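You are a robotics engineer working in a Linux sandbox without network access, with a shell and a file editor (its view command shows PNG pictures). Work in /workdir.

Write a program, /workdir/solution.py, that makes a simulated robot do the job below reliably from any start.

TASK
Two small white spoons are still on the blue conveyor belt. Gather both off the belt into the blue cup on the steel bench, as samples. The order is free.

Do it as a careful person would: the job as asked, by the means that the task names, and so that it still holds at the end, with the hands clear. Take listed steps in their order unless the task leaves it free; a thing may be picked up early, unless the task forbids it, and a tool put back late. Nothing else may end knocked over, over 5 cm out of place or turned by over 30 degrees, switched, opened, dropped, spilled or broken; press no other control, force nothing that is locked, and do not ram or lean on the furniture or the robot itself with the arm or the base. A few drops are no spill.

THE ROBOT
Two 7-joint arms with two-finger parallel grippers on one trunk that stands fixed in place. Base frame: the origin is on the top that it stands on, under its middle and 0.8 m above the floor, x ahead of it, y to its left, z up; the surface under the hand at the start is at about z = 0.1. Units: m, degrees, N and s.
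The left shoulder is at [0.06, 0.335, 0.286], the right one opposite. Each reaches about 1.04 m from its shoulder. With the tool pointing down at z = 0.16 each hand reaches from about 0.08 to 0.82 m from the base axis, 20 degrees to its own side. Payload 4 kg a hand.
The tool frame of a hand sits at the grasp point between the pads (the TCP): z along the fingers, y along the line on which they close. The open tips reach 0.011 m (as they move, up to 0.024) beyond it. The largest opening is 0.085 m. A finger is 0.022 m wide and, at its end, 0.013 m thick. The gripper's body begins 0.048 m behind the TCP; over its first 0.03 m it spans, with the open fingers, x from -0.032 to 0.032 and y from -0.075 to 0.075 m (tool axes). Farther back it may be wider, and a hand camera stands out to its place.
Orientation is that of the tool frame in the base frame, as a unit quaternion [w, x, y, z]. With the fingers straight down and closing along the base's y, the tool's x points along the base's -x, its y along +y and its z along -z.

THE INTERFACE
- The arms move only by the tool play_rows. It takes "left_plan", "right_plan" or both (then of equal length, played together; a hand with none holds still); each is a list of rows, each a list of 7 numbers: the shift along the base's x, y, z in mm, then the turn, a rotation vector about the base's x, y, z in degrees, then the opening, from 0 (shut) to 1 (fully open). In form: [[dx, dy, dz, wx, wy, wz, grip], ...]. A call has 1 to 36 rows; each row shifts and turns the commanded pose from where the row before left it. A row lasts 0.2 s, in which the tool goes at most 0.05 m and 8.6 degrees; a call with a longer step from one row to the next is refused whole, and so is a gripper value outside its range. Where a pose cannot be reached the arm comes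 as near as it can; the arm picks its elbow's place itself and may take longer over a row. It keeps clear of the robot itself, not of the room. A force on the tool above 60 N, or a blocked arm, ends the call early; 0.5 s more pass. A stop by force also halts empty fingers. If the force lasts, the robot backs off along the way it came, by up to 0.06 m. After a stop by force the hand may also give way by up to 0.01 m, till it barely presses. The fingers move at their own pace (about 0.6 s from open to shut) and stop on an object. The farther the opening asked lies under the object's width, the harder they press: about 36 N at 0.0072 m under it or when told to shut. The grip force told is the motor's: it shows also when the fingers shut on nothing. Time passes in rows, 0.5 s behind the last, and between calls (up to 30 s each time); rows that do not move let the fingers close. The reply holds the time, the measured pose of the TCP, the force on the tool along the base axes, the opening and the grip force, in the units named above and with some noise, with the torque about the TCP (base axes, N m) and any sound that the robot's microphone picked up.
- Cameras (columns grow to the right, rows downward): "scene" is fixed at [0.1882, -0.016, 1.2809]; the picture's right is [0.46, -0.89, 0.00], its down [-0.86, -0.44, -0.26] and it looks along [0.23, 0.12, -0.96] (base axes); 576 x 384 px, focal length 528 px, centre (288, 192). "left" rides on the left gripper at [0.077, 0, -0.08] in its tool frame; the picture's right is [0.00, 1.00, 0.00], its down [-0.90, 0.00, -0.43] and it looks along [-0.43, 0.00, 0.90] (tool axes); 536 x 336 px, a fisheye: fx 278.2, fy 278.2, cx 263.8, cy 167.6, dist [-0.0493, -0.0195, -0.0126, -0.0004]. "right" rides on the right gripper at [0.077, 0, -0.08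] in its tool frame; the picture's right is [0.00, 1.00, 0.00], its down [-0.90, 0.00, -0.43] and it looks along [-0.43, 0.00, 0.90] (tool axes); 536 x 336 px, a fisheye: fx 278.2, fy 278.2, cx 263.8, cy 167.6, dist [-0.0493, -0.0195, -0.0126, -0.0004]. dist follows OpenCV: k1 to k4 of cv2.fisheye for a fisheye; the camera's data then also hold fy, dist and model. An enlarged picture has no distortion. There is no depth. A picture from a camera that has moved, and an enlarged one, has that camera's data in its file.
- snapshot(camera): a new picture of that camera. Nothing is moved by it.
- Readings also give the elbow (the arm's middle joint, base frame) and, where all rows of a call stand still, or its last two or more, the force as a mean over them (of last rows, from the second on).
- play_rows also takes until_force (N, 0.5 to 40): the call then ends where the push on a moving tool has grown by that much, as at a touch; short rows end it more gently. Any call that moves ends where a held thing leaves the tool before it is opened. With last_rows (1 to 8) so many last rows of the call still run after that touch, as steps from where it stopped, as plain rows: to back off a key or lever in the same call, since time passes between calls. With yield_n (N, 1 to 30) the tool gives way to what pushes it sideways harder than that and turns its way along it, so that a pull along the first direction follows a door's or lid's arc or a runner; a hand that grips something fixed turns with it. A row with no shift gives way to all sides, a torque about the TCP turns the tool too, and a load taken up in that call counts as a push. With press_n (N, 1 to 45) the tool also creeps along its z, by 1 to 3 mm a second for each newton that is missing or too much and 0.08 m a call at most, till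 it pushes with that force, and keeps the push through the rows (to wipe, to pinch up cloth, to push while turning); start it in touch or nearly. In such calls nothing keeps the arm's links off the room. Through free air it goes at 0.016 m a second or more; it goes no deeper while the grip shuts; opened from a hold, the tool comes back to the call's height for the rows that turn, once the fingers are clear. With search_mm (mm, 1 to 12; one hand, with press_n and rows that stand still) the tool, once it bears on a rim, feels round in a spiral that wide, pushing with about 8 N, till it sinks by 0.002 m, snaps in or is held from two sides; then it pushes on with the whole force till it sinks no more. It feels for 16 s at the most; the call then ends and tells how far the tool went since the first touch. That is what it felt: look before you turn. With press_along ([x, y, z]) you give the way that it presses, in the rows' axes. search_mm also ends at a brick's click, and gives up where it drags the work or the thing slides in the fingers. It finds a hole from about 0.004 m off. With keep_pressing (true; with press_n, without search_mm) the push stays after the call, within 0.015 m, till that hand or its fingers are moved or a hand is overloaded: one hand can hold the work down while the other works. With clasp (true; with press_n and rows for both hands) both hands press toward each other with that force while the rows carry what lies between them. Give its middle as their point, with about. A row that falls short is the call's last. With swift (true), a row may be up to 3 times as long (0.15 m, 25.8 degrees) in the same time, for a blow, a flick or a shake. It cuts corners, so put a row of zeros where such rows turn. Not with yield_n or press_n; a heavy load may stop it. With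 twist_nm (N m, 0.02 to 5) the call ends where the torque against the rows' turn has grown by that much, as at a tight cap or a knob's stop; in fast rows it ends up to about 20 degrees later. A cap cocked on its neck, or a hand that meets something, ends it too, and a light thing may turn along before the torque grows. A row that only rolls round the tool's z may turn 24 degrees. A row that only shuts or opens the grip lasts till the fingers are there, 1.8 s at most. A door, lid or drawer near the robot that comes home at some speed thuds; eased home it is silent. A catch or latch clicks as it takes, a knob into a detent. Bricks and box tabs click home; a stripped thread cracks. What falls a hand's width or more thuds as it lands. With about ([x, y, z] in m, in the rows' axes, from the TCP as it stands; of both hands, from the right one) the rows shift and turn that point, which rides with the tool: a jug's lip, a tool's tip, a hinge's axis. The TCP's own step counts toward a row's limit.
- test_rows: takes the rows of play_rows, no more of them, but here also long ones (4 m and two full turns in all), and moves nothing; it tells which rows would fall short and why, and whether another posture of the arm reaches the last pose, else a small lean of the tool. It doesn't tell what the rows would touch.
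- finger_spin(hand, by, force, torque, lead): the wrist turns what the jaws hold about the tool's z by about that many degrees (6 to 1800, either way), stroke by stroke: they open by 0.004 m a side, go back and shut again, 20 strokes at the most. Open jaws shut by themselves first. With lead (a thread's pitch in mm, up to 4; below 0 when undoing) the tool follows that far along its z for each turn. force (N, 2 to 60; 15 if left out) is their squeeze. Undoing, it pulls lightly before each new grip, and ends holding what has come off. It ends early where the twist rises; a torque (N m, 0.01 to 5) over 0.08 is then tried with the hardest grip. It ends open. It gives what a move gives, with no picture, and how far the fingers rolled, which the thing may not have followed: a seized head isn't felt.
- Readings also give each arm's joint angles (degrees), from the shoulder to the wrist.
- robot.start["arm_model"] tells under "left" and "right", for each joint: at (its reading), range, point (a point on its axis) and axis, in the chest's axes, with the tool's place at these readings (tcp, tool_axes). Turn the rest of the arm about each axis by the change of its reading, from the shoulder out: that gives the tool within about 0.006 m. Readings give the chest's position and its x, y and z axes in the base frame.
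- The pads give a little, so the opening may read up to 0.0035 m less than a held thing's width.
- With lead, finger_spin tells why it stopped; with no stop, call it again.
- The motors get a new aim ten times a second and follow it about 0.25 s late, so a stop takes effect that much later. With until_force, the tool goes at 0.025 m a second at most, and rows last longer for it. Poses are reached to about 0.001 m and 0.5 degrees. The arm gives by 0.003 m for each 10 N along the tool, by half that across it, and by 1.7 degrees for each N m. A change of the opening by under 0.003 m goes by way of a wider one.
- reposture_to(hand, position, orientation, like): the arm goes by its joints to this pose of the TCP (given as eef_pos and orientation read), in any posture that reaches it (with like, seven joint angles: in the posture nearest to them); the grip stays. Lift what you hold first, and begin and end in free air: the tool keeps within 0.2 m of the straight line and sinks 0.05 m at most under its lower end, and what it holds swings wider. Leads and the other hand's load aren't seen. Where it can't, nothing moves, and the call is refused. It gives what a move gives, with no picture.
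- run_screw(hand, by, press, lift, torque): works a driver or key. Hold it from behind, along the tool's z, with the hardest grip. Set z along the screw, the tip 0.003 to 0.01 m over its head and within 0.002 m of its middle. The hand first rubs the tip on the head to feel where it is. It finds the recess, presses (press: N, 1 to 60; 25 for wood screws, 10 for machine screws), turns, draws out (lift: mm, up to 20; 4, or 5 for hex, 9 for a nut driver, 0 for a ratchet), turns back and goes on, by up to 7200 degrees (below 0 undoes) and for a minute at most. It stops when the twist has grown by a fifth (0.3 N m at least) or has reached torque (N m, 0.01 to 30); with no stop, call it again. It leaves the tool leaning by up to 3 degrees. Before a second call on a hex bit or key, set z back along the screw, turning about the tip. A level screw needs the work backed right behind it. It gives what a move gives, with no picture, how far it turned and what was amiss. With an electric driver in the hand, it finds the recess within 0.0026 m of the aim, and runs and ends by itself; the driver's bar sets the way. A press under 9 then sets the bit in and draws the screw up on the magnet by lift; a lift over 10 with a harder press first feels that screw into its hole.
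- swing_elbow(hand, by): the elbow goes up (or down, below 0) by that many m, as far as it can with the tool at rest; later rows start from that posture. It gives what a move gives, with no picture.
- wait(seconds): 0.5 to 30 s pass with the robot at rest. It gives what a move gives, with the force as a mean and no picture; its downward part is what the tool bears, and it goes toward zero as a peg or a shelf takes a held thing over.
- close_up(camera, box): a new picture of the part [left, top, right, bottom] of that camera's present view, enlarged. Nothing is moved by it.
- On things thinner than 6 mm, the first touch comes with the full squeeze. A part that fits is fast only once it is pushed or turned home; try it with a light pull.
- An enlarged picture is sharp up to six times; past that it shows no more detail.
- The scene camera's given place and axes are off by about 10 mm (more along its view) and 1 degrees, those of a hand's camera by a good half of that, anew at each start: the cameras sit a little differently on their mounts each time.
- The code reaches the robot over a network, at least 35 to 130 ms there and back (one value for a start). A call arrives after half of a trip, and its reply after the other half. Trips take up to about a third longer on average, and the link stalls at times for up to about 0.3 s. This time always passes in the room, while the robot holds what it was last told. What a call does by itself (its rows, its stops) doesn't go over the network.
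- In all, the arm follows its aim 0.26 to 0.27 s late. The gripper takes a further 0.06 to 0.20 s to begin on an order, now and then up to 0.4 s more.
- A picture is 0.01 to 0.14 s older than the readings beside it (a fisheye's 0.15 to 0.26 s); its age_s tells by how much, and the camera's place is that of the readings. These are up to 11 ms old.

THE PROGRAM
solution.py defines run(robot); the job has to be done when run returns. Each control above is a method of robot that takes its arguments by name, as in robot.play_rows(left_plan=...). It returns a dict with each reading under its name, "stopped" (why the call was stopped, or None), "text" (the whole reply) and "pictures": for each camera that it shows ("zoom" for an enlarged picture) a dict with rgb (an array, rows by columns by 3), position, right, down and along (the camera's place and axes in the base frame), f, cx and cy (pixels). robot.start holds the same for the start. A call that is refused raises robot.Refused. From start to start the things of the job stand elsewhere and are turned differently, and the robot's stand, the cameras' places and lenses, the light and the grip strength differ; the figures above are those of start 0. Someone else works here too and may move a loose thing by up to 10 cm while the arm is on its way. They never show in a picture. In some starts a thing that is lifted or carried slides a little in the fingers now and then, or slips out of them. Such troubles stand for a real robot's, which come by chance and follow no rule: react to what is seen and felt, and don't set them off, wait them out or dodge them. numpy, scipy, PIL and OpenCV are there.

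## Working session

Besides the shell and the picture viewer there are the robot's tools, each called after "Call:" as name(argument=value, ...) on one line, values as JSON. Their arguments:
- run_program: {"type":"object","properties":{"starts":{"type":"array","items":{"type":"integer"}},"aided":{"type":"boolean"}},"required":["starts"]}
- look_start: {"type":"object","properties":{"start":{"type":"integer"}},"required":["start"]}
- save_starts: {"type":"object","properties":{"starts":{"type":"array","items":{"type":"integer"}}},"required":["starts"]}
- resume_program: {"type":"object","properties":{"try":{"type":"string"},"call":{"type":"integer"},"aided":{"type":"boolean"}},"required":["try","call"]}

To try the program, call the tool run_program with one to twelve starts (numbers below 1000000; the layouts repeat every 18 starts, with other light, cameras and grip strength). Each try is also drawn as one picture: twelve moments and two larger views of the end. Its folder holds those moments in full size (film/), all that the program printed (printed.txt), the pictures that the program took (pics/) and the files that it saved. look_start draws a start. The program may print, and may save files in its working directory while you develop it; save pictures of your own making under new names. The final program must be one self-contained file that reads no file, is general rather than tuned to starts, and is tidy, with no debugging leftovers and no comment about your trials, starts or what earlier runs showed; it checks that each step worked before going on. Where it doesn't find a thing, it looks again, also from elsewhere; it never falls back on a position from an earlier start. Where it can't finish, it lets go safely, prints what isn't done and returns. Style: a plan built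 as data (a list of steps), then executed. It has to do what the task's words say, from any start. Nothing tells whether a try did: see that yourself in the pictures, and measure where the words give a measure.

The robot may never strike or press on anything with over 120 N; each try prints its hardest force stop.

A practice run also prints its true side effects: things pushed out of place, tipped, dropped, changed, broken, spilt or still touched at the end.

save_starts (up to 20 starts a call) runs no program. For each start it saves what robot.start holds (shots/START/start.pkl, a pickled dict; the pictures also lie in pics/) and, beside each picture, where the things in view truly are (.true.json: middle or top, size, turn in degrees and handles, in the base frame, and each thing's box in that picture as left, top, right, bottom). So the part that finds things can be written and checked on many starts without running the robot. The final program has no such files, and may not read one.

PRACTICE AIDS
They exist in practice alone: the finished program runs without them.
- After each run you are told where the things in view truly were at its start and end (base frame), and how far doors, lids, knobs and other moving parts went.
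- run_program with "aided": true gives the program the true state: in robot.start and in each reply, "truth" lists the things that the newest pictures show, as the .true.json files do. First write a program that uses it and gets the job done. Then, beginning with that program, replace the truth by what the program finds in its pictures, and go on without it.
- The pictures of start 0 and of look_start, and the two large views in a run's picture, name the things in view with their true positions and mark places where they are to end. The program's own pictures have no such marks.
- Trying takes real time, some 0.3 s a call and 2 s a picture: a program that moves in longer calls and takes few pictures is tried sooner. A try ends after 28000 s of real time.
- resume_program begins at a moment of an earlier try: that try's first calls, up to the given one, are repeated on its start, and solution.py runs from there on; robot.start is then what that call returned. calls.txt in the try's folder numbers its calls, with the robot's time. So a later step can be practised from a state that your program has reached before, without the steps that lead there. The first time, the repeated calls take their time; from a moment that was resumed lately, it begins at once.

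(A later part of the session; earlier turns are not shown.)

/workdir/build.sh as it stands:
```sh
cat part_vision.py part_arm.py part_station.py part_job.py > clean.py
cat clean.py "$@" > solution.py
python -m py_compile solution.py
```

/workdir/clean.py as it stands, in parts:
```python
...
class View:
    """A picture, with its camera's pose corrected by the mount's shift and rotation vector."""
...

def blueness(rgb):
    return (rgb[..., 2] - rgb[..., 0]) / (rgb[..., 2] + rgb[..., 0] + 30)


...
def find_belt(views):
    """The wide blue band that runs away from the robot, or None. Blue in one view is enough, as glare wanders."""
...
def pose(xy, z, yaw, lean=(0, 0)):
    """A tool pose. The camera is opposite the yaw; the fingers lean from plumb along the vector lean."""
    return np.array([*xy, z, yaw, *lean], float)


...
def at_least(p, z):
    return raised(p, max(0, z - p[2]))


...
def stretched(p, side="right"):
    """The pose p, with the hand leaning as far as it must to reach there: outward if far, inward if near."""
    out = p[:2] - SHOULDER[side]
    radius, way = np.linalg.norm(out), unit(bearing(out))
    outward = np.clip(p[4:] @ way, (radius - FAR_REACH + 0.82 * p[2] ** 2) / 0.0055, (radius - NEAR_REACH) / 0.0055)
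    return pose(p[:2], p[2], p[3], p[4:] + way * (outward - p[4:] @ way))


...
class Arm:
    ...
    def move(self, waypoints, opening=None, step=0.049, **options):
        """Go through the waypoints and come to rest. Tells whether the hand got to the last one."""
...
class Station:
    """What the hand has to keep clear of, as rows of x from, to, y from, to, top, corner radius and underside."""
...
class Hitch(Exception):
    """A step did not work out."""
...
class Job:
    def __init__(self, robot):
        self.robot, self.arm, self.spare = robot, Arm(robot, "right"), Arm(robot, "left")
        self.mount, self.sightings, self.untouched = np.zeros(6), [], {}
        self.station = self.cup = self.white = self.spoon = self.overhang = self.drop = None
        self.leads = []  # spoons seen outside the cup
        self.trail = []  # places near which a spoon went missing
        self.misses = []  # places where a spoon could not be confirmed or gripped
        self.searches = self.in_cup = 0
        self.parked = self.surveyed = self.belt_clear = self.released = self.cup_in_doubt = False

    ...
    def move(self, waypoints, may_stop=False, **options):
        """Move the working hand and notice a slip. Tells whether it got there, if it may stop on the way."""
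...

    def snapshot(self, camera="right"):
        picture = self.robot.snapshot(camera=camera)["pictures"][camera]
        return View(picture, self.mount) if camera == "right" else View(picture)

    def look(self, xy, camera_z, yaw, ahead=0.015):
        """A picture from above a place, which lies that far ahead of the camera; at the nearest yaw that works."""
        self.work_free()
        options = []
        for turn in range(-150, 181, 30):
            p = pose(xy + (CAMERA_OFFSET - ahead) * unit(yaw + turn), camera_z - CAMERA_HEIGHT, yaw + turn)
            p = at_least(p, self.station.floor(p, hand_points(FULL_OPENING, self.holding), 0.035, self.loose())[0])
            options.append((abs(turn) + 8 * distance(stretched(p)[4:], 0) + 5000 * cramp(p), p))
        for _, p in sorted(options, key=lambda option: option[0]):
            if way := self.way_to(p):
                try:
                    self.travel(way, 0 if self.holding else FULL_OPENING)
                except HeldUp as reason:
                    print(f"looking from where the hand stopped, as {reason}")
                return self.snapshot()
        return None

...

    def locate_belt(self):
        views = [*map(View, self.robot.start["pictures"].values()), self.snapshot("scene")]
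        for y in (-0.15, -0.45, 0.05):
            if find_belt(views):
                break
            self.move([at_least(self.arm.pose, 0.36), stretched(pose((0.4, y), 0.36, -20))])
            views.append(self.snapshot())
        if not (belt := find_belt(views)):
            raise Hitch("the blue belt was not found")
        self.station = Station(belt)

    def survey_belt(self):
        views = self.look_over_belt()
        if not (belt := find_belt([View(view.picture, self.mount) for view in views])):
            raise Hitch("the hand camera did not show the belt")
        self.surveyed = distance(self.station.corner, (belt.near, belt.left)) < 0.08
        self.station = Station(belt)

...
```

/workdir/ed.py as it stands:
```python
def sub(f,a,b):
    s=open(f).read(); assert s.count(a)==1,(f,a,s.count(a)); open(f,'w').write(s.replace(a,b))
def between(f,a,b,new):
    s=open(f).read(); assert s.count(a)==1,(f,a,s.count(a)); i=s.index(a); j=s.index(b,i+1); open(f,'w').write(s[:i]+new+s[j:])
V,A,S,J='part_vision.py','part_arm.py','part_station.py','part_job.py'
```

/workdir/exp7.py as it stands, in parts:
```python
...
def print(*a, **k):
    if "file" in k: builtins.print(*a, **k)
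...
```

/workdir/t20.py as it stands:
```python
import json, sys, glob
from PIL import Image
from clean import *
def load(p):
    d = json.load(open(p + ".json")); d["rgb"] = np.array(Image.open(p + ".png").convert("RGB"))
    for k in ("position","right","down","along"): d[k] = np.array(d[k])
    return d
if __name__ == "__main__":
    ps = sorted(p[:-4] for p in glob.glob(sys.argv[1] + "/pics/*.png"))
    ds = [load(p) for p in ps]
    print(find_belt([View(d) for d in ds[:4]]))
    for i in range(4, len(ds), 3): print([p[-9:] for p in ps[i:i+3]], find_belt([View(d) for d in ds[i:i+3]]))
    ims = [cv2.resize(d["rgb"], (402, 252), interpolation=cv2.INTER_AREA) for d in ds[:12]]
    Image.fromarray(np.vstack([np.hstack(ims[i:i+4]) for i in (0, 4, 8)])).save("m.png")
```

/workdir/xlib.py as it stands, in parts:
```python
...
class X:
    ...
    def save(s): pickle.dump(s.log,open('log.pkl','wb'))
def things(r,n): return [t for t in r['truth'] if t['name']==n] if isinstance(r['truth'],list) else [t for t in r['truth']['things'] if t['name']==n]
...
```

```bash
cd /workdir && ls shots | tr '\n' ' '; ls shots/0 shots/0/pics; python - <<'EOF'
from t20 import *
d = "runs/033_start151/pics/"
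V = {n: View(load(d + n)) for n in ("000_left", "000_right", "000_scene", "003_scene")}
print("all", find_belt(list(V.values()))); print("no left", find_belt(list(V.values())[1:]))
EOF
```

```text
0 1 10 11 12 13 14 15 16 17 2 200 201 202 203 204 205 206 207 208 209 210 211 212 213 214 215 216 217 218 219 3 4 5 6 7 8 9 shots/0:
pics
start.pkl

shots/0/pics:
000_left.json
000_left.png
000_left.true.json
000_right.json
000_right.png
000_right.true.json
000_scene.json
000_scene.png
000_scene.true.json
all None
no left Belt(near=np.float64(0.3260000000000002), left=np.float64(-0.29299999999999937), right=np.float64(-0.6409999999999997))
```

```bash
cd /workdir && cat > t30.py <<'EOF'
import pickle, glob, numpy as np, sys
from t20 import *
def cast(rgb):
    px = rgb.reshape(-1, 3).astype(float); px = px[(px.max(1) < 250) & (px.min(1) > 15)]
    lum = px.sum(1); top = px[lum > np.percentile(lum, 75)]
    return np.median(top / top.mean(1, keepdims=True), 0), np.median(top)
if __name__ == "__main__":
    rows = []
    srcs = [(int(p.split("/")[1]), p[:-9] + "pics/") for p in glob.glob("shots/*/start.pkl")] + [(int(p.split("start")[1]), p + "/pics/") for p in glob.glob("runs/033_start*")]
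    for n, d in sorted(srcs):
        out = []
        for c in ("scene", "right", "left"):
            g, l = cast(load(d + "000_" + c)["rgb"]); out.append("%5.2f %5.2f %3d" % ((g[2] - g[0]) / (g[2] + g[0]), g[1] - 1, l))
        print("%3d" % n, " | ".join(out))
EOF
python t30.py
```

```text
  0 -0.00  0.00 208 | -0.03  0.00 185 |  0.01  0.00 192
  1 -0.00  0.00 183 |  0.03  0.00 208 |  0.04  0.00 189
  2 -0.04 -0.00 189 |  0.01  0.01 208 | -0.02  0.01 156
  3 -0.01  0.00 223 |  0.03  0.01 198 |  0.01 -0.01 180
  4 -0.01 -0.00 203 | -0.00 -0.00 194 |  0.07  0.02 180
  5 -0.01 -0.00 193 |  0.01  0.01 185 | -0.02  0.00 206
  6 -0.01  0.01 192 | -0.02  0.00 188 | -0.01  0.01 165
  7 -0.01  0.00 177 |  0.02  0.01 204 |  0.01  0.01 205
  8  0.01  0.00 207 |  0.02  0.01 205 | -0.01  0.01 209
  9 -0.02  0.01 203 |  0.01  0.01 171 |  0.01  0.00 216
 10 -0.00  0.01 201 | -0.03  0.00 201 | -0.01  0.01 215
 11  0.03  0.00 212 |  0.00  0.01 176 |  0.01  0.01 198
 12  0.01  0.00 223 |  0.04  0.00 182 |  0.01  0.01 198
 13 -0.01  0.01 200 |  0.01 -0.00 213 |  0.03  0.01 198
 14 -0.02 -0.00 187 |  0.03  0.01 167 |  0.01  0.00 214
 15 -0.02  0.00 213 |  0.01  0.01 196 | -0.00  0.01 172
 16 -0.01  0.01 236 | -0.02  0.02 179 |  0.01  0.01 213
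 17 -0.00  0.00 201 | -0.01  0.01 183 | -0.02  0.01 188
144  0.02  0.01 233 |  0.01  0.00 195 |  0.05  0.01 171
145  0.03  0.00 206 |  0.01  0.01 205 | -0.02  0.01 176
146 -0.01 -0.00 222 |  0.02  0.01 168 | -0.00  0.00 188
147 -0.01  0.00 207 | -0.01  0.00 176 | -0.00  0.01 195
148  0.01  0.01 218 |  0.05  0.00 168 |  0.03  0.01 174
149 -0.02 -0.00 224 |  0.02  0.00 198 | -0.01  0.00 202
150 -0.02 -0.00 199 |  0.01  0.01 210 |  0.02  0.01 193
151  0.03  0.00 203 |  0.01  0.01 161 |  0.20  0.03 192
152  0.04  0.00 208 | -0.01  0.00 202 | -0.00  0.00 189
200  0.00  0.00 196 | -0.02 -0.00 173 |  0.02  0.01 186
201 -0.03 -0.00 193 | -0.00  0.01 182 |  0.02  0.01 198
202  0.01  0.01 195 |  0.02  0.00 186 | -0.01  0.00 206
203  0.01  0.00 216 | -0.01  0.00 211 | -0.00  0.01 227
204  0.02  0.01 202 | -0.01  0.00 156 |  0.01  0.00 214
205  0.03  0.00 227 |  0.04  0.01 183 |  0.04  0.01 177
206 -0.00  0.00 208 | -0.00 -0.00 196 |  0.02  0.01 201
207  0.03  0.01 201 |  0.00 -0.00 175 |  0.02  0.01 180
208 -0.02  0.00 224 | -0.00  0.01 186 | -0.02  0.01 203
209 -0.01 -0.00 211 |  0.02  0.00 204 |  0.02  0.01 184
210 -0.00  0.00 213 |  0.00  0.00 188 |  0.02  0.01 204
211  0.01  0.00 206 |  0.02  0.01 180 |  0.02  0.01 200
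212 -0.01  0.00 215 |  0.01  0.01 184 | -0.00 -0.00 196
213  0.01  0.00 198 |  0.04  0.01 190 |  0.01  0.01 181
214 -0.00 -0.00 202 | -0.01  0.00 160 | -0.01  0.00 187
215 -0.01  0.00 202 | -0.02  0.00 186 |  0.01  0.00 185
216  0.02  0.00 214 | -0.01 -0.01 192 | -0.04 -0.01 171
217  0.01  0.01 206 |  0.08  0.02 192 |  0.06  0.02 195
218  0.02  0.01 190 |  0.02  0.01 181 |  0.01  0.02 200
219 -0.00  0.00 200 |  0.05  0.02 194 |  0.01  0.01 184
```

```bash
cd /workdir && python - <<'EOF'
from t30 import *
for n in (148, 146, 151):
    out = []
    for p in sorted(glob.glob(f"runs/033_start{n}/pics/*_right.png"))[:16]:
        rgb = load(p[:-4])["rgb"]; g, l = cast(rgb)
        px = rgb.reshape(-1,3).astype(float); px = px[(px.max(1) < 250) & (px.sum(1) > 300)]
        b = (px[:,2]-px[:,0])/(px[:,2]+px[:,0]); h, e = np.histogram(b, np.arange(-0.3, 0.6, 0.005))
        out.append("%.2f/%.2f/%d" % ((g[2]-g[0])/(g[2]+g[0]), e[np.convolve(h, np.ones(3), "same").argmax()], l))
    print(n, " ".join(out))
ims = [load(p)["rgb"] for p in ("shots/217/pics/000_right", "shots/217/pics/000_left", "shots/4/pics/000_left", "shots/219/pics/000_right", "shots/216/pics/000_left", "runs/033_start151/pics/000_left")]
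Image.fromarray(np.vstack([np.hstack(ims[:3]), np.hstack(ims[3:])])).save("m.png")
EOF
```

```text
148 0.05/0.05/168 0.05/0.05/184 0.05/0.05/181 0.05/0.05/188 0.05/0.05/207 0.06/0.05/163 0.13/0.05/165 0.05/0.05/190 0.05/0.05/205 0.05/0.05/214 0.08/0.05/175 0.06/0.05/187 0.05/0.05/220 0.05/0.05/187 0.05/0.05/211 0.05/0.05/175
146 0.02/0.02/168 0.02/0.02/170 0.02/0.01/187 0.02/0.02/177 0.02/0.02/179 0.02/0.01/173 0.02/0.02/174 0.02/0.02/197 0.01/0.02/190 0.02/0.02/195 0.05/0.24/152 0.04/0.02/156 0.02/0.02/195 0.02/0.02/191 0.02/0.02/210 0.02/0.02/163
151 0.01/0.02/161 0.01/0.01/178 0.01/0.01/177 0.01/0.01/181 0.01/0.01/171
```

View /workdir/m.png

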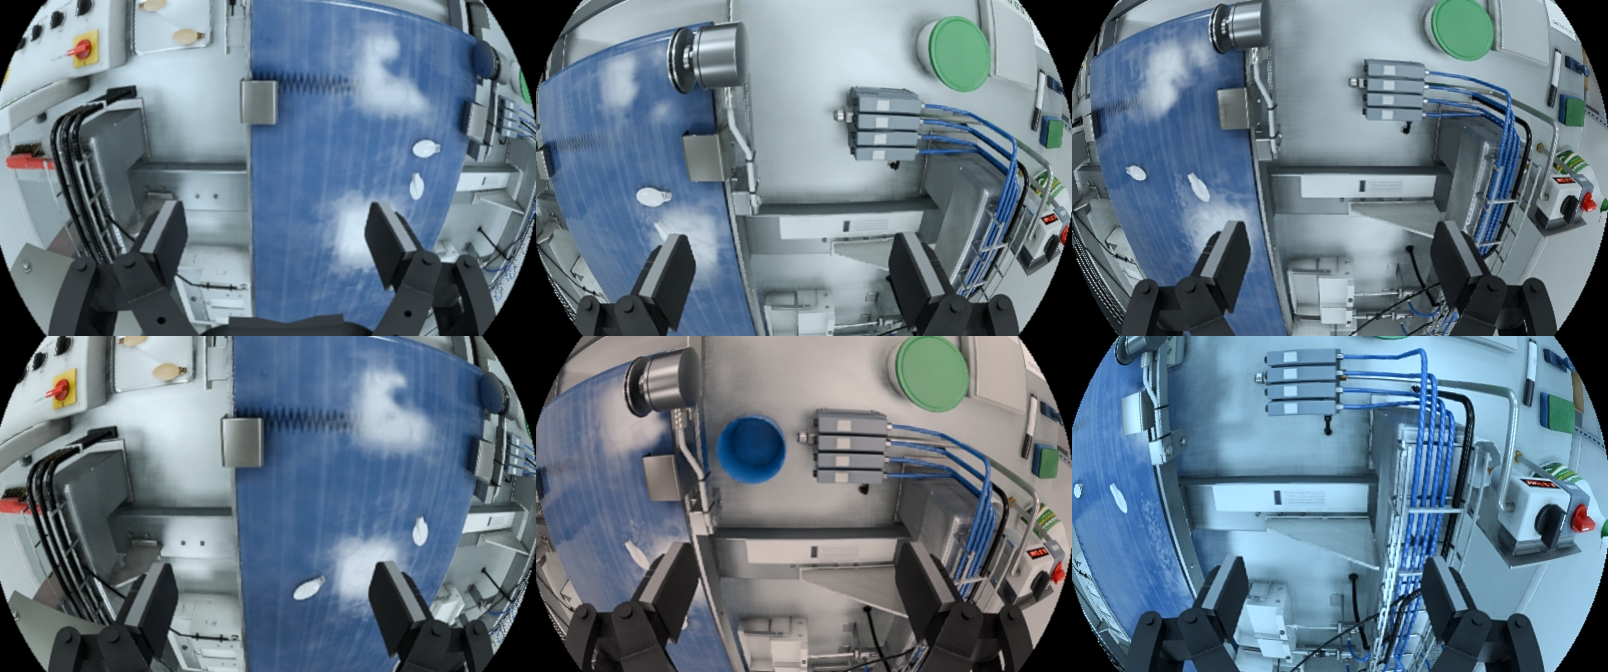

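```bash
cd /workdir && python - <<'EOF'
from ed import *
sub(V, '''def blueness(rgb):''', '''def colour_cast(picture):
    """The colour that grey has for this camera, from the brightest parts: the steel and the white things."""
    pixels = np.asarray(picture["rgb"], np.float32).reshape(-1, 3)
    pixels = pixels[(pixels.min(1) > 15) & (pixels.max(1) < 250)]
    bright = pixels[pixels.sum(1) >= np.percentile(pixels.sum(1), 82)]
    return np.median(bright / bright.mean(1, keepdims=True), 0)


def blueness(rgb):''')
sub(J, '''        self.mount, self.sightings, self.untouched = np.zeros(6), [], {}
''', '''        self.casts = {camera: colour_cast(picture) for camera, picture in robot.start["pictures"].items()}
        self.mount, self.sightings, self.untouched = np.zeros(6), [], {}
''')
between(J, '''    def snapshot(self, camera="right"):''', '''    def look(self''', '''    def view(self, reply, camera):
        """The picture of that camera in a reply, with its colour cast taken out."""
        picture = reply["pictures"][camera]
        picture = {**picture, "rgb": picture["rgb"] / self.casts[camera]}
        return View(picture, self.mount) if camera == "right" else View(picture)

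    def snapshot(self, camera="right"):
        return self.view(self.robot.snapshot(camera=camera), camera)

''')
between(J, '''    def locate_belt(self):''', '''    def survey_belt(self):''', '''    def locate_belt(self):
        views = [*(self.view(self.robot.start, camera) for camera in self.casts), self.snapshot("scene")]
        belt = find_belt(views)
        for y in (-0.15, -0.45, -0.3):
            if not belt:
                self.move([at_least(self.arm.pose, 0.36), stretched(pose((0.4, y), 0.36, -20))], may_stop=True)
                views = [*views[-2:], self.snapshot()]
                belt = find_belt(views)
        if not belt:
            raise Hitch("the blue belt was not found")
        self.station = Station(belt)

''')
EOF
sh build.sh
```

```text
(no output)
```

Call:
save_starts(starts=[220,221,222,223,224,225,226,227,228,229,230,231,232,233,234,235,236,237,238,239])

```text
shots/220: start.pkl, pics/000_scene.true.json, pics/000_right.true.json, pics/000_left.true.json
shots/221: start.pkl, pics/000_scene.true.json, pics/000_right.true.json, pics/000_left.true.json
shots/222: start.pkl, pics/000_scene.true.json, pics/000_right.true.json, pics/000_left.true.json
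shots/223: start.pkl, pics/000_scene.true.json, pics/000_right.true.json, pics/000_left.true.json
shots/224: start.pkl, pics/000_scene.true.json, pics/000_right.true.json, pics/000_left.true.json
shots/225: start.pkl, pics/000_scene.true.json, pics/000_right.true.json, pics/000_left.true.json
shots/226: start.pkl, pics/000_scene.true.json, pics/000_right.true.json, pics/000_left.true.json
shots/227: start.pkl, pics/000_scene.true.json, pics/000_right.true.json, pics/000_left.true.json
shots/228: start.pkl, pics/000_scene.true.json, pics/000_right.true.json, pics/000_left.true.json
shots/229: start.pkl, pics/000_scene.true.json, pics/000_right.true.json, pics/000_left.true.json
shots/230: start.pkl, pics/000_scene.true.json, pics/000_right.true.json, pics/000_left.true.json
shots/231: start.pkl, pics/000_scene.true.json, pics/000_right.true.json, pics/000_left.true.json
shots/232: start.pkl, pics/000_scene.true.json, pics/000_right.true.json, pics/000_left.true.json
shots/233: start.pkl, pics/000_scene.true.json, pics/000_right.true.json, pics/000_left.true.json
shots/234: start.pkl, pics/000_scene.true.json, pics/000_right.true.json, pics/000_left.true.json
shots/235: start.pkl, pics/000_scene.true.json, pics/000_right.true.json, pics/000_left.true.json
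shots/236: start.pkl, pics/000_scene.true.json, pics/000_right.true.json, pics/000_left.true.json
shots/237: start.pkl, pics/000_scene.true.json, pics/000_right.true.json, pics/000_left.true.json
shots/238: start.pkl, pics/000_scene.true.json, pics/000_right.true.json, pics/000_left.true.json
shots/239: start.pkl, pics/000_scene.true.json, pics/000_right.true.json, pics/000_left.true.json
```

Call:
save_starts(starts=[240,241,242,243,244,245,246,247,248,249,250,251,252,253,254,255,256,257,258,259])

```text
shots/240: start.pkl, pics/000_scene.true.json, pics/000_right.true.json, pics/000_left.true.json
shots/241: start.pkl, pics/000_scene.true.json, pics/000_right.true.json, pics/000_left.true.json
shots/242: start.pkl, pics/000_scene.true.json, pics/000_right.true.json, pics/000_left.true.json
shots/243: start.pkl, pics/000_scene.true.json, pics/000_right.true.json, pics/000_left.true.json
shots/244: start.pkl, pics/000_scene.true.json, pics/000_right.true.json, pics/000_left.true.json
shots/245: start.pkl, pics/000_scene.true.json, pics/000_right.true.json, pics/000_left.true.json
shots/246: start.pkl, pics/000_scene.true.json, pics/000_right.true.json, pics/000_left.true.json
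shots/247: start.pkl, pics/000_scene.true.json, pics/000_right.true.json, pics/000_left.true.json
shots/248: start.pkl, pics/000_scene.true.json, pics/000_right.true.json, pics/000_left.true.json
shots/249: start.pkl, pics/000_scene.true.json, pics/000_right.true.json, pics/000_left.true.json
shots/250: start.pkl, pics/000_scene.true.json, pics/000_right.true.json, pics/000_left.true.json
shots/251: start.pkl, pics/000_scene.true.json, pics/000_right.true.json, pics/000_left.true.json
shots/252: start.pkl, pics/000_scene.true.json, pics/000_right.true.json, pics/000_left.true.json
shots/253: start.pkl, pics/000_scene.true.json, pics/000_right.true.json, pics/000_left.true.json
shots/254: start.pkl, pics/000_scene.true.json, pics/000_right.true.json, pics/000_left.true.json
shots/255: start.pkl, pics/000_scene.true.json, pics/000_right.true.json, pics/000_left.true.json
shots/256: start.pkl, pics/000_scene.true.json, pics/000_right.true.json, pics/000_left.true.json
shots/257: start.pkl, pics/000_scene.true.json, pics/000_right.true.json, pics/000_left.true.json
shots/258: start.pkl, pics/000_scene.true.json, pics/000_right.true.json, pics/000_left.true.json
shots/259: start.pkl, pics/000_scene.true.json, pics/000_right.true.json, pics/000_left.true.json
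```

Call:
save_starts(starts=[260,261,262,263,264,265,266,267,268,269,270,271,272,273,274,275,276,277,278,279])

```text
shots/260: start.pkl, pics/000_scene.true.json, pics/000_right.true.json, pics/000_left.true.json
shots/261: start.pkl, pics/000_scene.true.json, pics/000_right.true.json, pics/000_left.true.json
shots/262: start.pkl, pics/000_scene.true.json, pics/000_right.true.json, pics/000_left.true.json
shots/263: start.pkl, pics/000_scene.true.json, pics/000_right.true.json, pics/000_left.true.json
shots/264: start.pkl, pics/000_scene.true.json, pics/000_right.true.json, pics/000_left.true.json
shots/265: start.pkl, pics/000_scene.true.json, pics/000_right.true.json, pics/000_left.true.json
shots/266: start.pkl, pics/000_scene.true.json, pics/000_right.true.json, pics/000_left.true.json
shots/267: start.pkl, pics/000_scene.true.json, pics/000_right.true.json, pics/000_left.true.json
shots/268: start.pkl, pics/000_scene.true.json, pics/000_right.true.json, pics/000_left.true.json
shots/269: start.pkl, pics/000_scene.true.json, pics/000_right.true.json, pics/000_left.true.json
shots/270: start.pkl, pics/000_scene.true.json, pics/000_right.true.json, pics/000_left.true.json
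shots/271: start.pkl, pics/000_scene.true.json, pics/000_right.true.json, pics/000_left.true.json
shots/272: start.pkl, pics/000_scene.true.json, pics/000_right.true.json, pics/000_left.true.json
shots/273: start.pkl, pics/000_scene.true.json, pics/000_right.true.json, pics/000_left.true.json
shots/274: start.pkl, pics/000_scene.true.json, pics/000_right.true.json, pics/000_left.true.json
shots/275: start.pkl, pics/000_scene.true.json, pics/000_right.true.json, pics/000_left.true.json
shots/276: start.pkl, pics/000_scene.true.json, pics/000_right.true.json, pics/000_left.true.json
shots/277: start.pkl, pics/000_scene.true.json, pics/000_right.true.json, pics/000_left.true.json
shots/278: start.pkl, pics/000_scene.true.json, pics/000_right.true.json, pics/000_left.true.json
shots/279: start.pkl, pics/000_scene.true.json, pics/000_right.true.json, pics/000_left.true.json
```

Call:
save_starts(starts=[280,281,282,283,284,285,286,287,288,289,290,291,292,293,294,295,296,297,298,299])

```text
shots/280: start.pkl, pics/000_scene.true.json, pics/000_right.true.json, pics/000_left.true.json
shots/281: start.pkl, pics/000_scene.true.json, pics/000_right.true.json, pics/000_left.true.json
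shots/282: start.pkl, pics/000_scene.true.json, pics/000_right.true.json, pics/000_left.true.json
shots/283: start.pkl, pics/000_scene.true.json, pics/000_right.true.json, pics/000_left.true.json
shots/284: start.pkl, pics/000_scene.true.json, pics/000_right.true.json, pics/000_left.true.json
shots/285: start.pkl, pics/000_scene.true.json, pics/000_right.true.json, pics/000_left.true.json
shots/286: start.pkl, pics/000_scene.true.json, pics/000_right.true.json, pics/000_left.true.json
shots/287: start.pkl, pics/000_scene.true.json, pics/000_right.true.json, pics/000_left.true.json
shots/288: start.pkl, pics/000_scene.true.json, pics/000_right.true.json, pics/000_left.true.json
shots/289: start.pkl, pics/000_scene.true.json, pics/000_right.true.json, pics/000_left.true.json
shots/290: start.pkl, pics/000_scene.true.json, pics/000_right.true.json, pics/000_left.true.json
shots/291: start.pkl, pics/000_scene.true.json, pics/000_right.true.json, pics/000_left.true.json
shots/292: start.pkl, pics/000_scene.true.json, pics/000_right.true.json, pics/000_left.true.json
shots/293: start.pkl, pics/000_scene.true.json, pics/000_right.true.json, pics/000_left.true.json
shots/294: start.pkl, pics/000_scene.true.json, pics/000_right.true.json, pics/000_left.true.json
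shots/295: start.pkl, pics/000_scene.true.json, pics/000_right.true.json, pics/000_left.true.json
shots/296: start.pkl, pics/000_scene.true.json, pics/000_right.true.json, pics/000_left.true.json
shots/297: start.pkl, pics/000_scene.true.json, pics/000_right.true.json, pics/000_left.true.json
shots/298: start.pkl, pics/000_scene.true.json, pics/000_right.true.json, pics/000_left.true.json
shots/299: start.pkl, pics/000_scene.true.json, pics/000_right.true.json, pics/000_left.true.json
```

```bash
cd /workdir && cat > t31.py <<'EOF'
from t20 import *
from multiprocessing import Pool
def one(d):
    n = int(d.split("/")[1]); ps = {c: load(d + "000_" + c) for c in ("scene", "right", "left")}
    casts = {c: colour_cast(p) for c, p in ps.items()}
    vs = {c: View({**p, "rgb": p["rgb"] / casts[c]}) for c, p in ps.items()}
    truth = [t for c in ps for t in (lambda j: j if isinstance(j, list) else next(v for v in j.values() if isinstance(v, list)))(json.load(open(d + f"000_{c}.true.json")))]
    w = next((t["centre"] for t in truth if t["name"] == "measuring wheel"), None)
    b = find_belt(list(vs.values()))
    err = None if not b or w is None else (b.near - w[0] + 0.031, b.left - w[1] - 0.013, b.left - b.right)
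    g = ps["right"]["rgb"].astype(np.float32).mean(-1)[20:220, 100:440]
    lap = cv2.Laplacian(g, -1); noise = np.median(np.abs(lap)); sharp = np.percentile(np.abs(lap), 99) / np.percentile(np.hypot(*np.gradient(cv2.GaussianBlur(g, (0, 0), 2))), 99)
    return n, err, {c: (k[2] - k[0]) / (k[2] + k[0]) for c, k in casts.items()}, np.percentile(g, 90), (g > 250).mean(), noise, sharp
if __name__ == "__main__":
    R = sorted(Pool(4).map(one, [p[:-9] + "pics/" for p in glob.glob("shots/*/start.pkl")]))
    print(len(R), "no belt", [r[0] for r in R if r[1] is None])
    E = np.array([r[1] for r in R if r[1]]); print("min", E.min(0).round(3), "max", E.max(0).round(3)); print([(r[0], np.round(r[1], 3).tolist()) for r in R if r[1] and max(abs(r[1][0]), abs(r[1][1])) > 0.03])
    for name, key in [("right cast", lambda r: r[2]["right"]), ("left cast", lambda r: r[2]["left"]), ("scene cast", lambda r: r[2]["scene"]), ("bright", lambda r: r[3]), ("sat", lambda r: r[4]), ("noise", lambda r: r[5]), ("sharp", lambda r: r[6])]:
        S = sorted(R, key=key); print(name, " ".join("%d:%.2f" % (r[0], key(r)) for r in S[:4]), "| median %.2f |" % key(S[len(S) // 2]), " ".join("%d:%.2f" % (r[0], key(r)) for r in S[-4:]))
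EOF
python t31.py
```

```text
118 no belt []
min [-0.066 -0.014  0.338] max [0.01  0.028 0.392]
[(4, [-0.05, 0.018, 0.368]), (5, [-0.04, 0.008, 0.38]), (6, [-0.032, -0.006, 0.34]), (13, [-0.04, 0.006, 0.356]), (14, [-0.032, 0.0, 0.362]), (15, [-0.036, 0.002, 0.36]), (17, [-0.064, 0.006, 0.354]), (204, [-0.04, 0.006, 0.36]), (208, [-0.032, -0.006, 0.35]), (212, [-0.04, 0.0, 0.364]), (215, [-0.064, 0.0, 0.366]), (226, [-0.034, 0.024, 0.392]), (229, [-0.036, -0.008, 0.344]), (231, [-0.052, -0.004, 0.34]), (237, [-0.032, 0.008, 0.372]), (240, [-0.038, 0.004, 0.358]), (242, [-0.054, 0.004, 0.358]), (261, [-0.066, 0.004, 0.36]), (263, [-0.056, 0.0, 0.346]), (275, [-0.052, 0.008, 0.348]), (292, [-0.052, -0.002, 0.338]), (298, [-0.056, 0.01, 0.372])]
right cast 287:-0.06 271:-0.05 267:-0.04 258:-0.03 | median 0.01 | 213:0.04 205:0.04 219:0.05 217:0.08
left cast 276:-0.05 294:-0.04 231:-0.04 216:-0.04 | median 0.00 | 249:0.06 247:0.07 255:0.07 4:0.07
scene cast 236:-0.07 266:-0.05 283:-0.04 2:-0.04 | median 0.00 | 288:0.03 240:0.03 297:0.04 296:0.04
bright 275:142.33 268:150.00 277:163.33 237:166.00 | median 194.67 | 2:233.33 296:242.67 13:246.33 260:254.67
sat 0:0.00 4:0.00 5:0.00 6:0.00 | median 0.00 | 296:0.04 1:0.04 13:0.08 260:0.19
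noise 251:2.33 222:2.33 287:2.33 268:2.33 | median 2.67 | 213:3.67 225:3.67 274:3.67 1:4.00
sharp 286:1.19 267:1.31 268:1.47 214:1.48 | median 2.91 | 255:4.92 273:5.05 1:5.10 285:5.10
```

```bash
cd /workdir && python - <<'EOF'
from t20 import *
ims = [load(f"shots/{n}/pics/000_right")["rgb"] for n in (260, 296, 275, 286, 267, 287)]
Image.fromarray(np.vstack([np.hstack(ims[:3]), np.hstack(ims[3:])])).save("m.png")
EOF
sh build.sh harness.py
```

```text
(no output)
```

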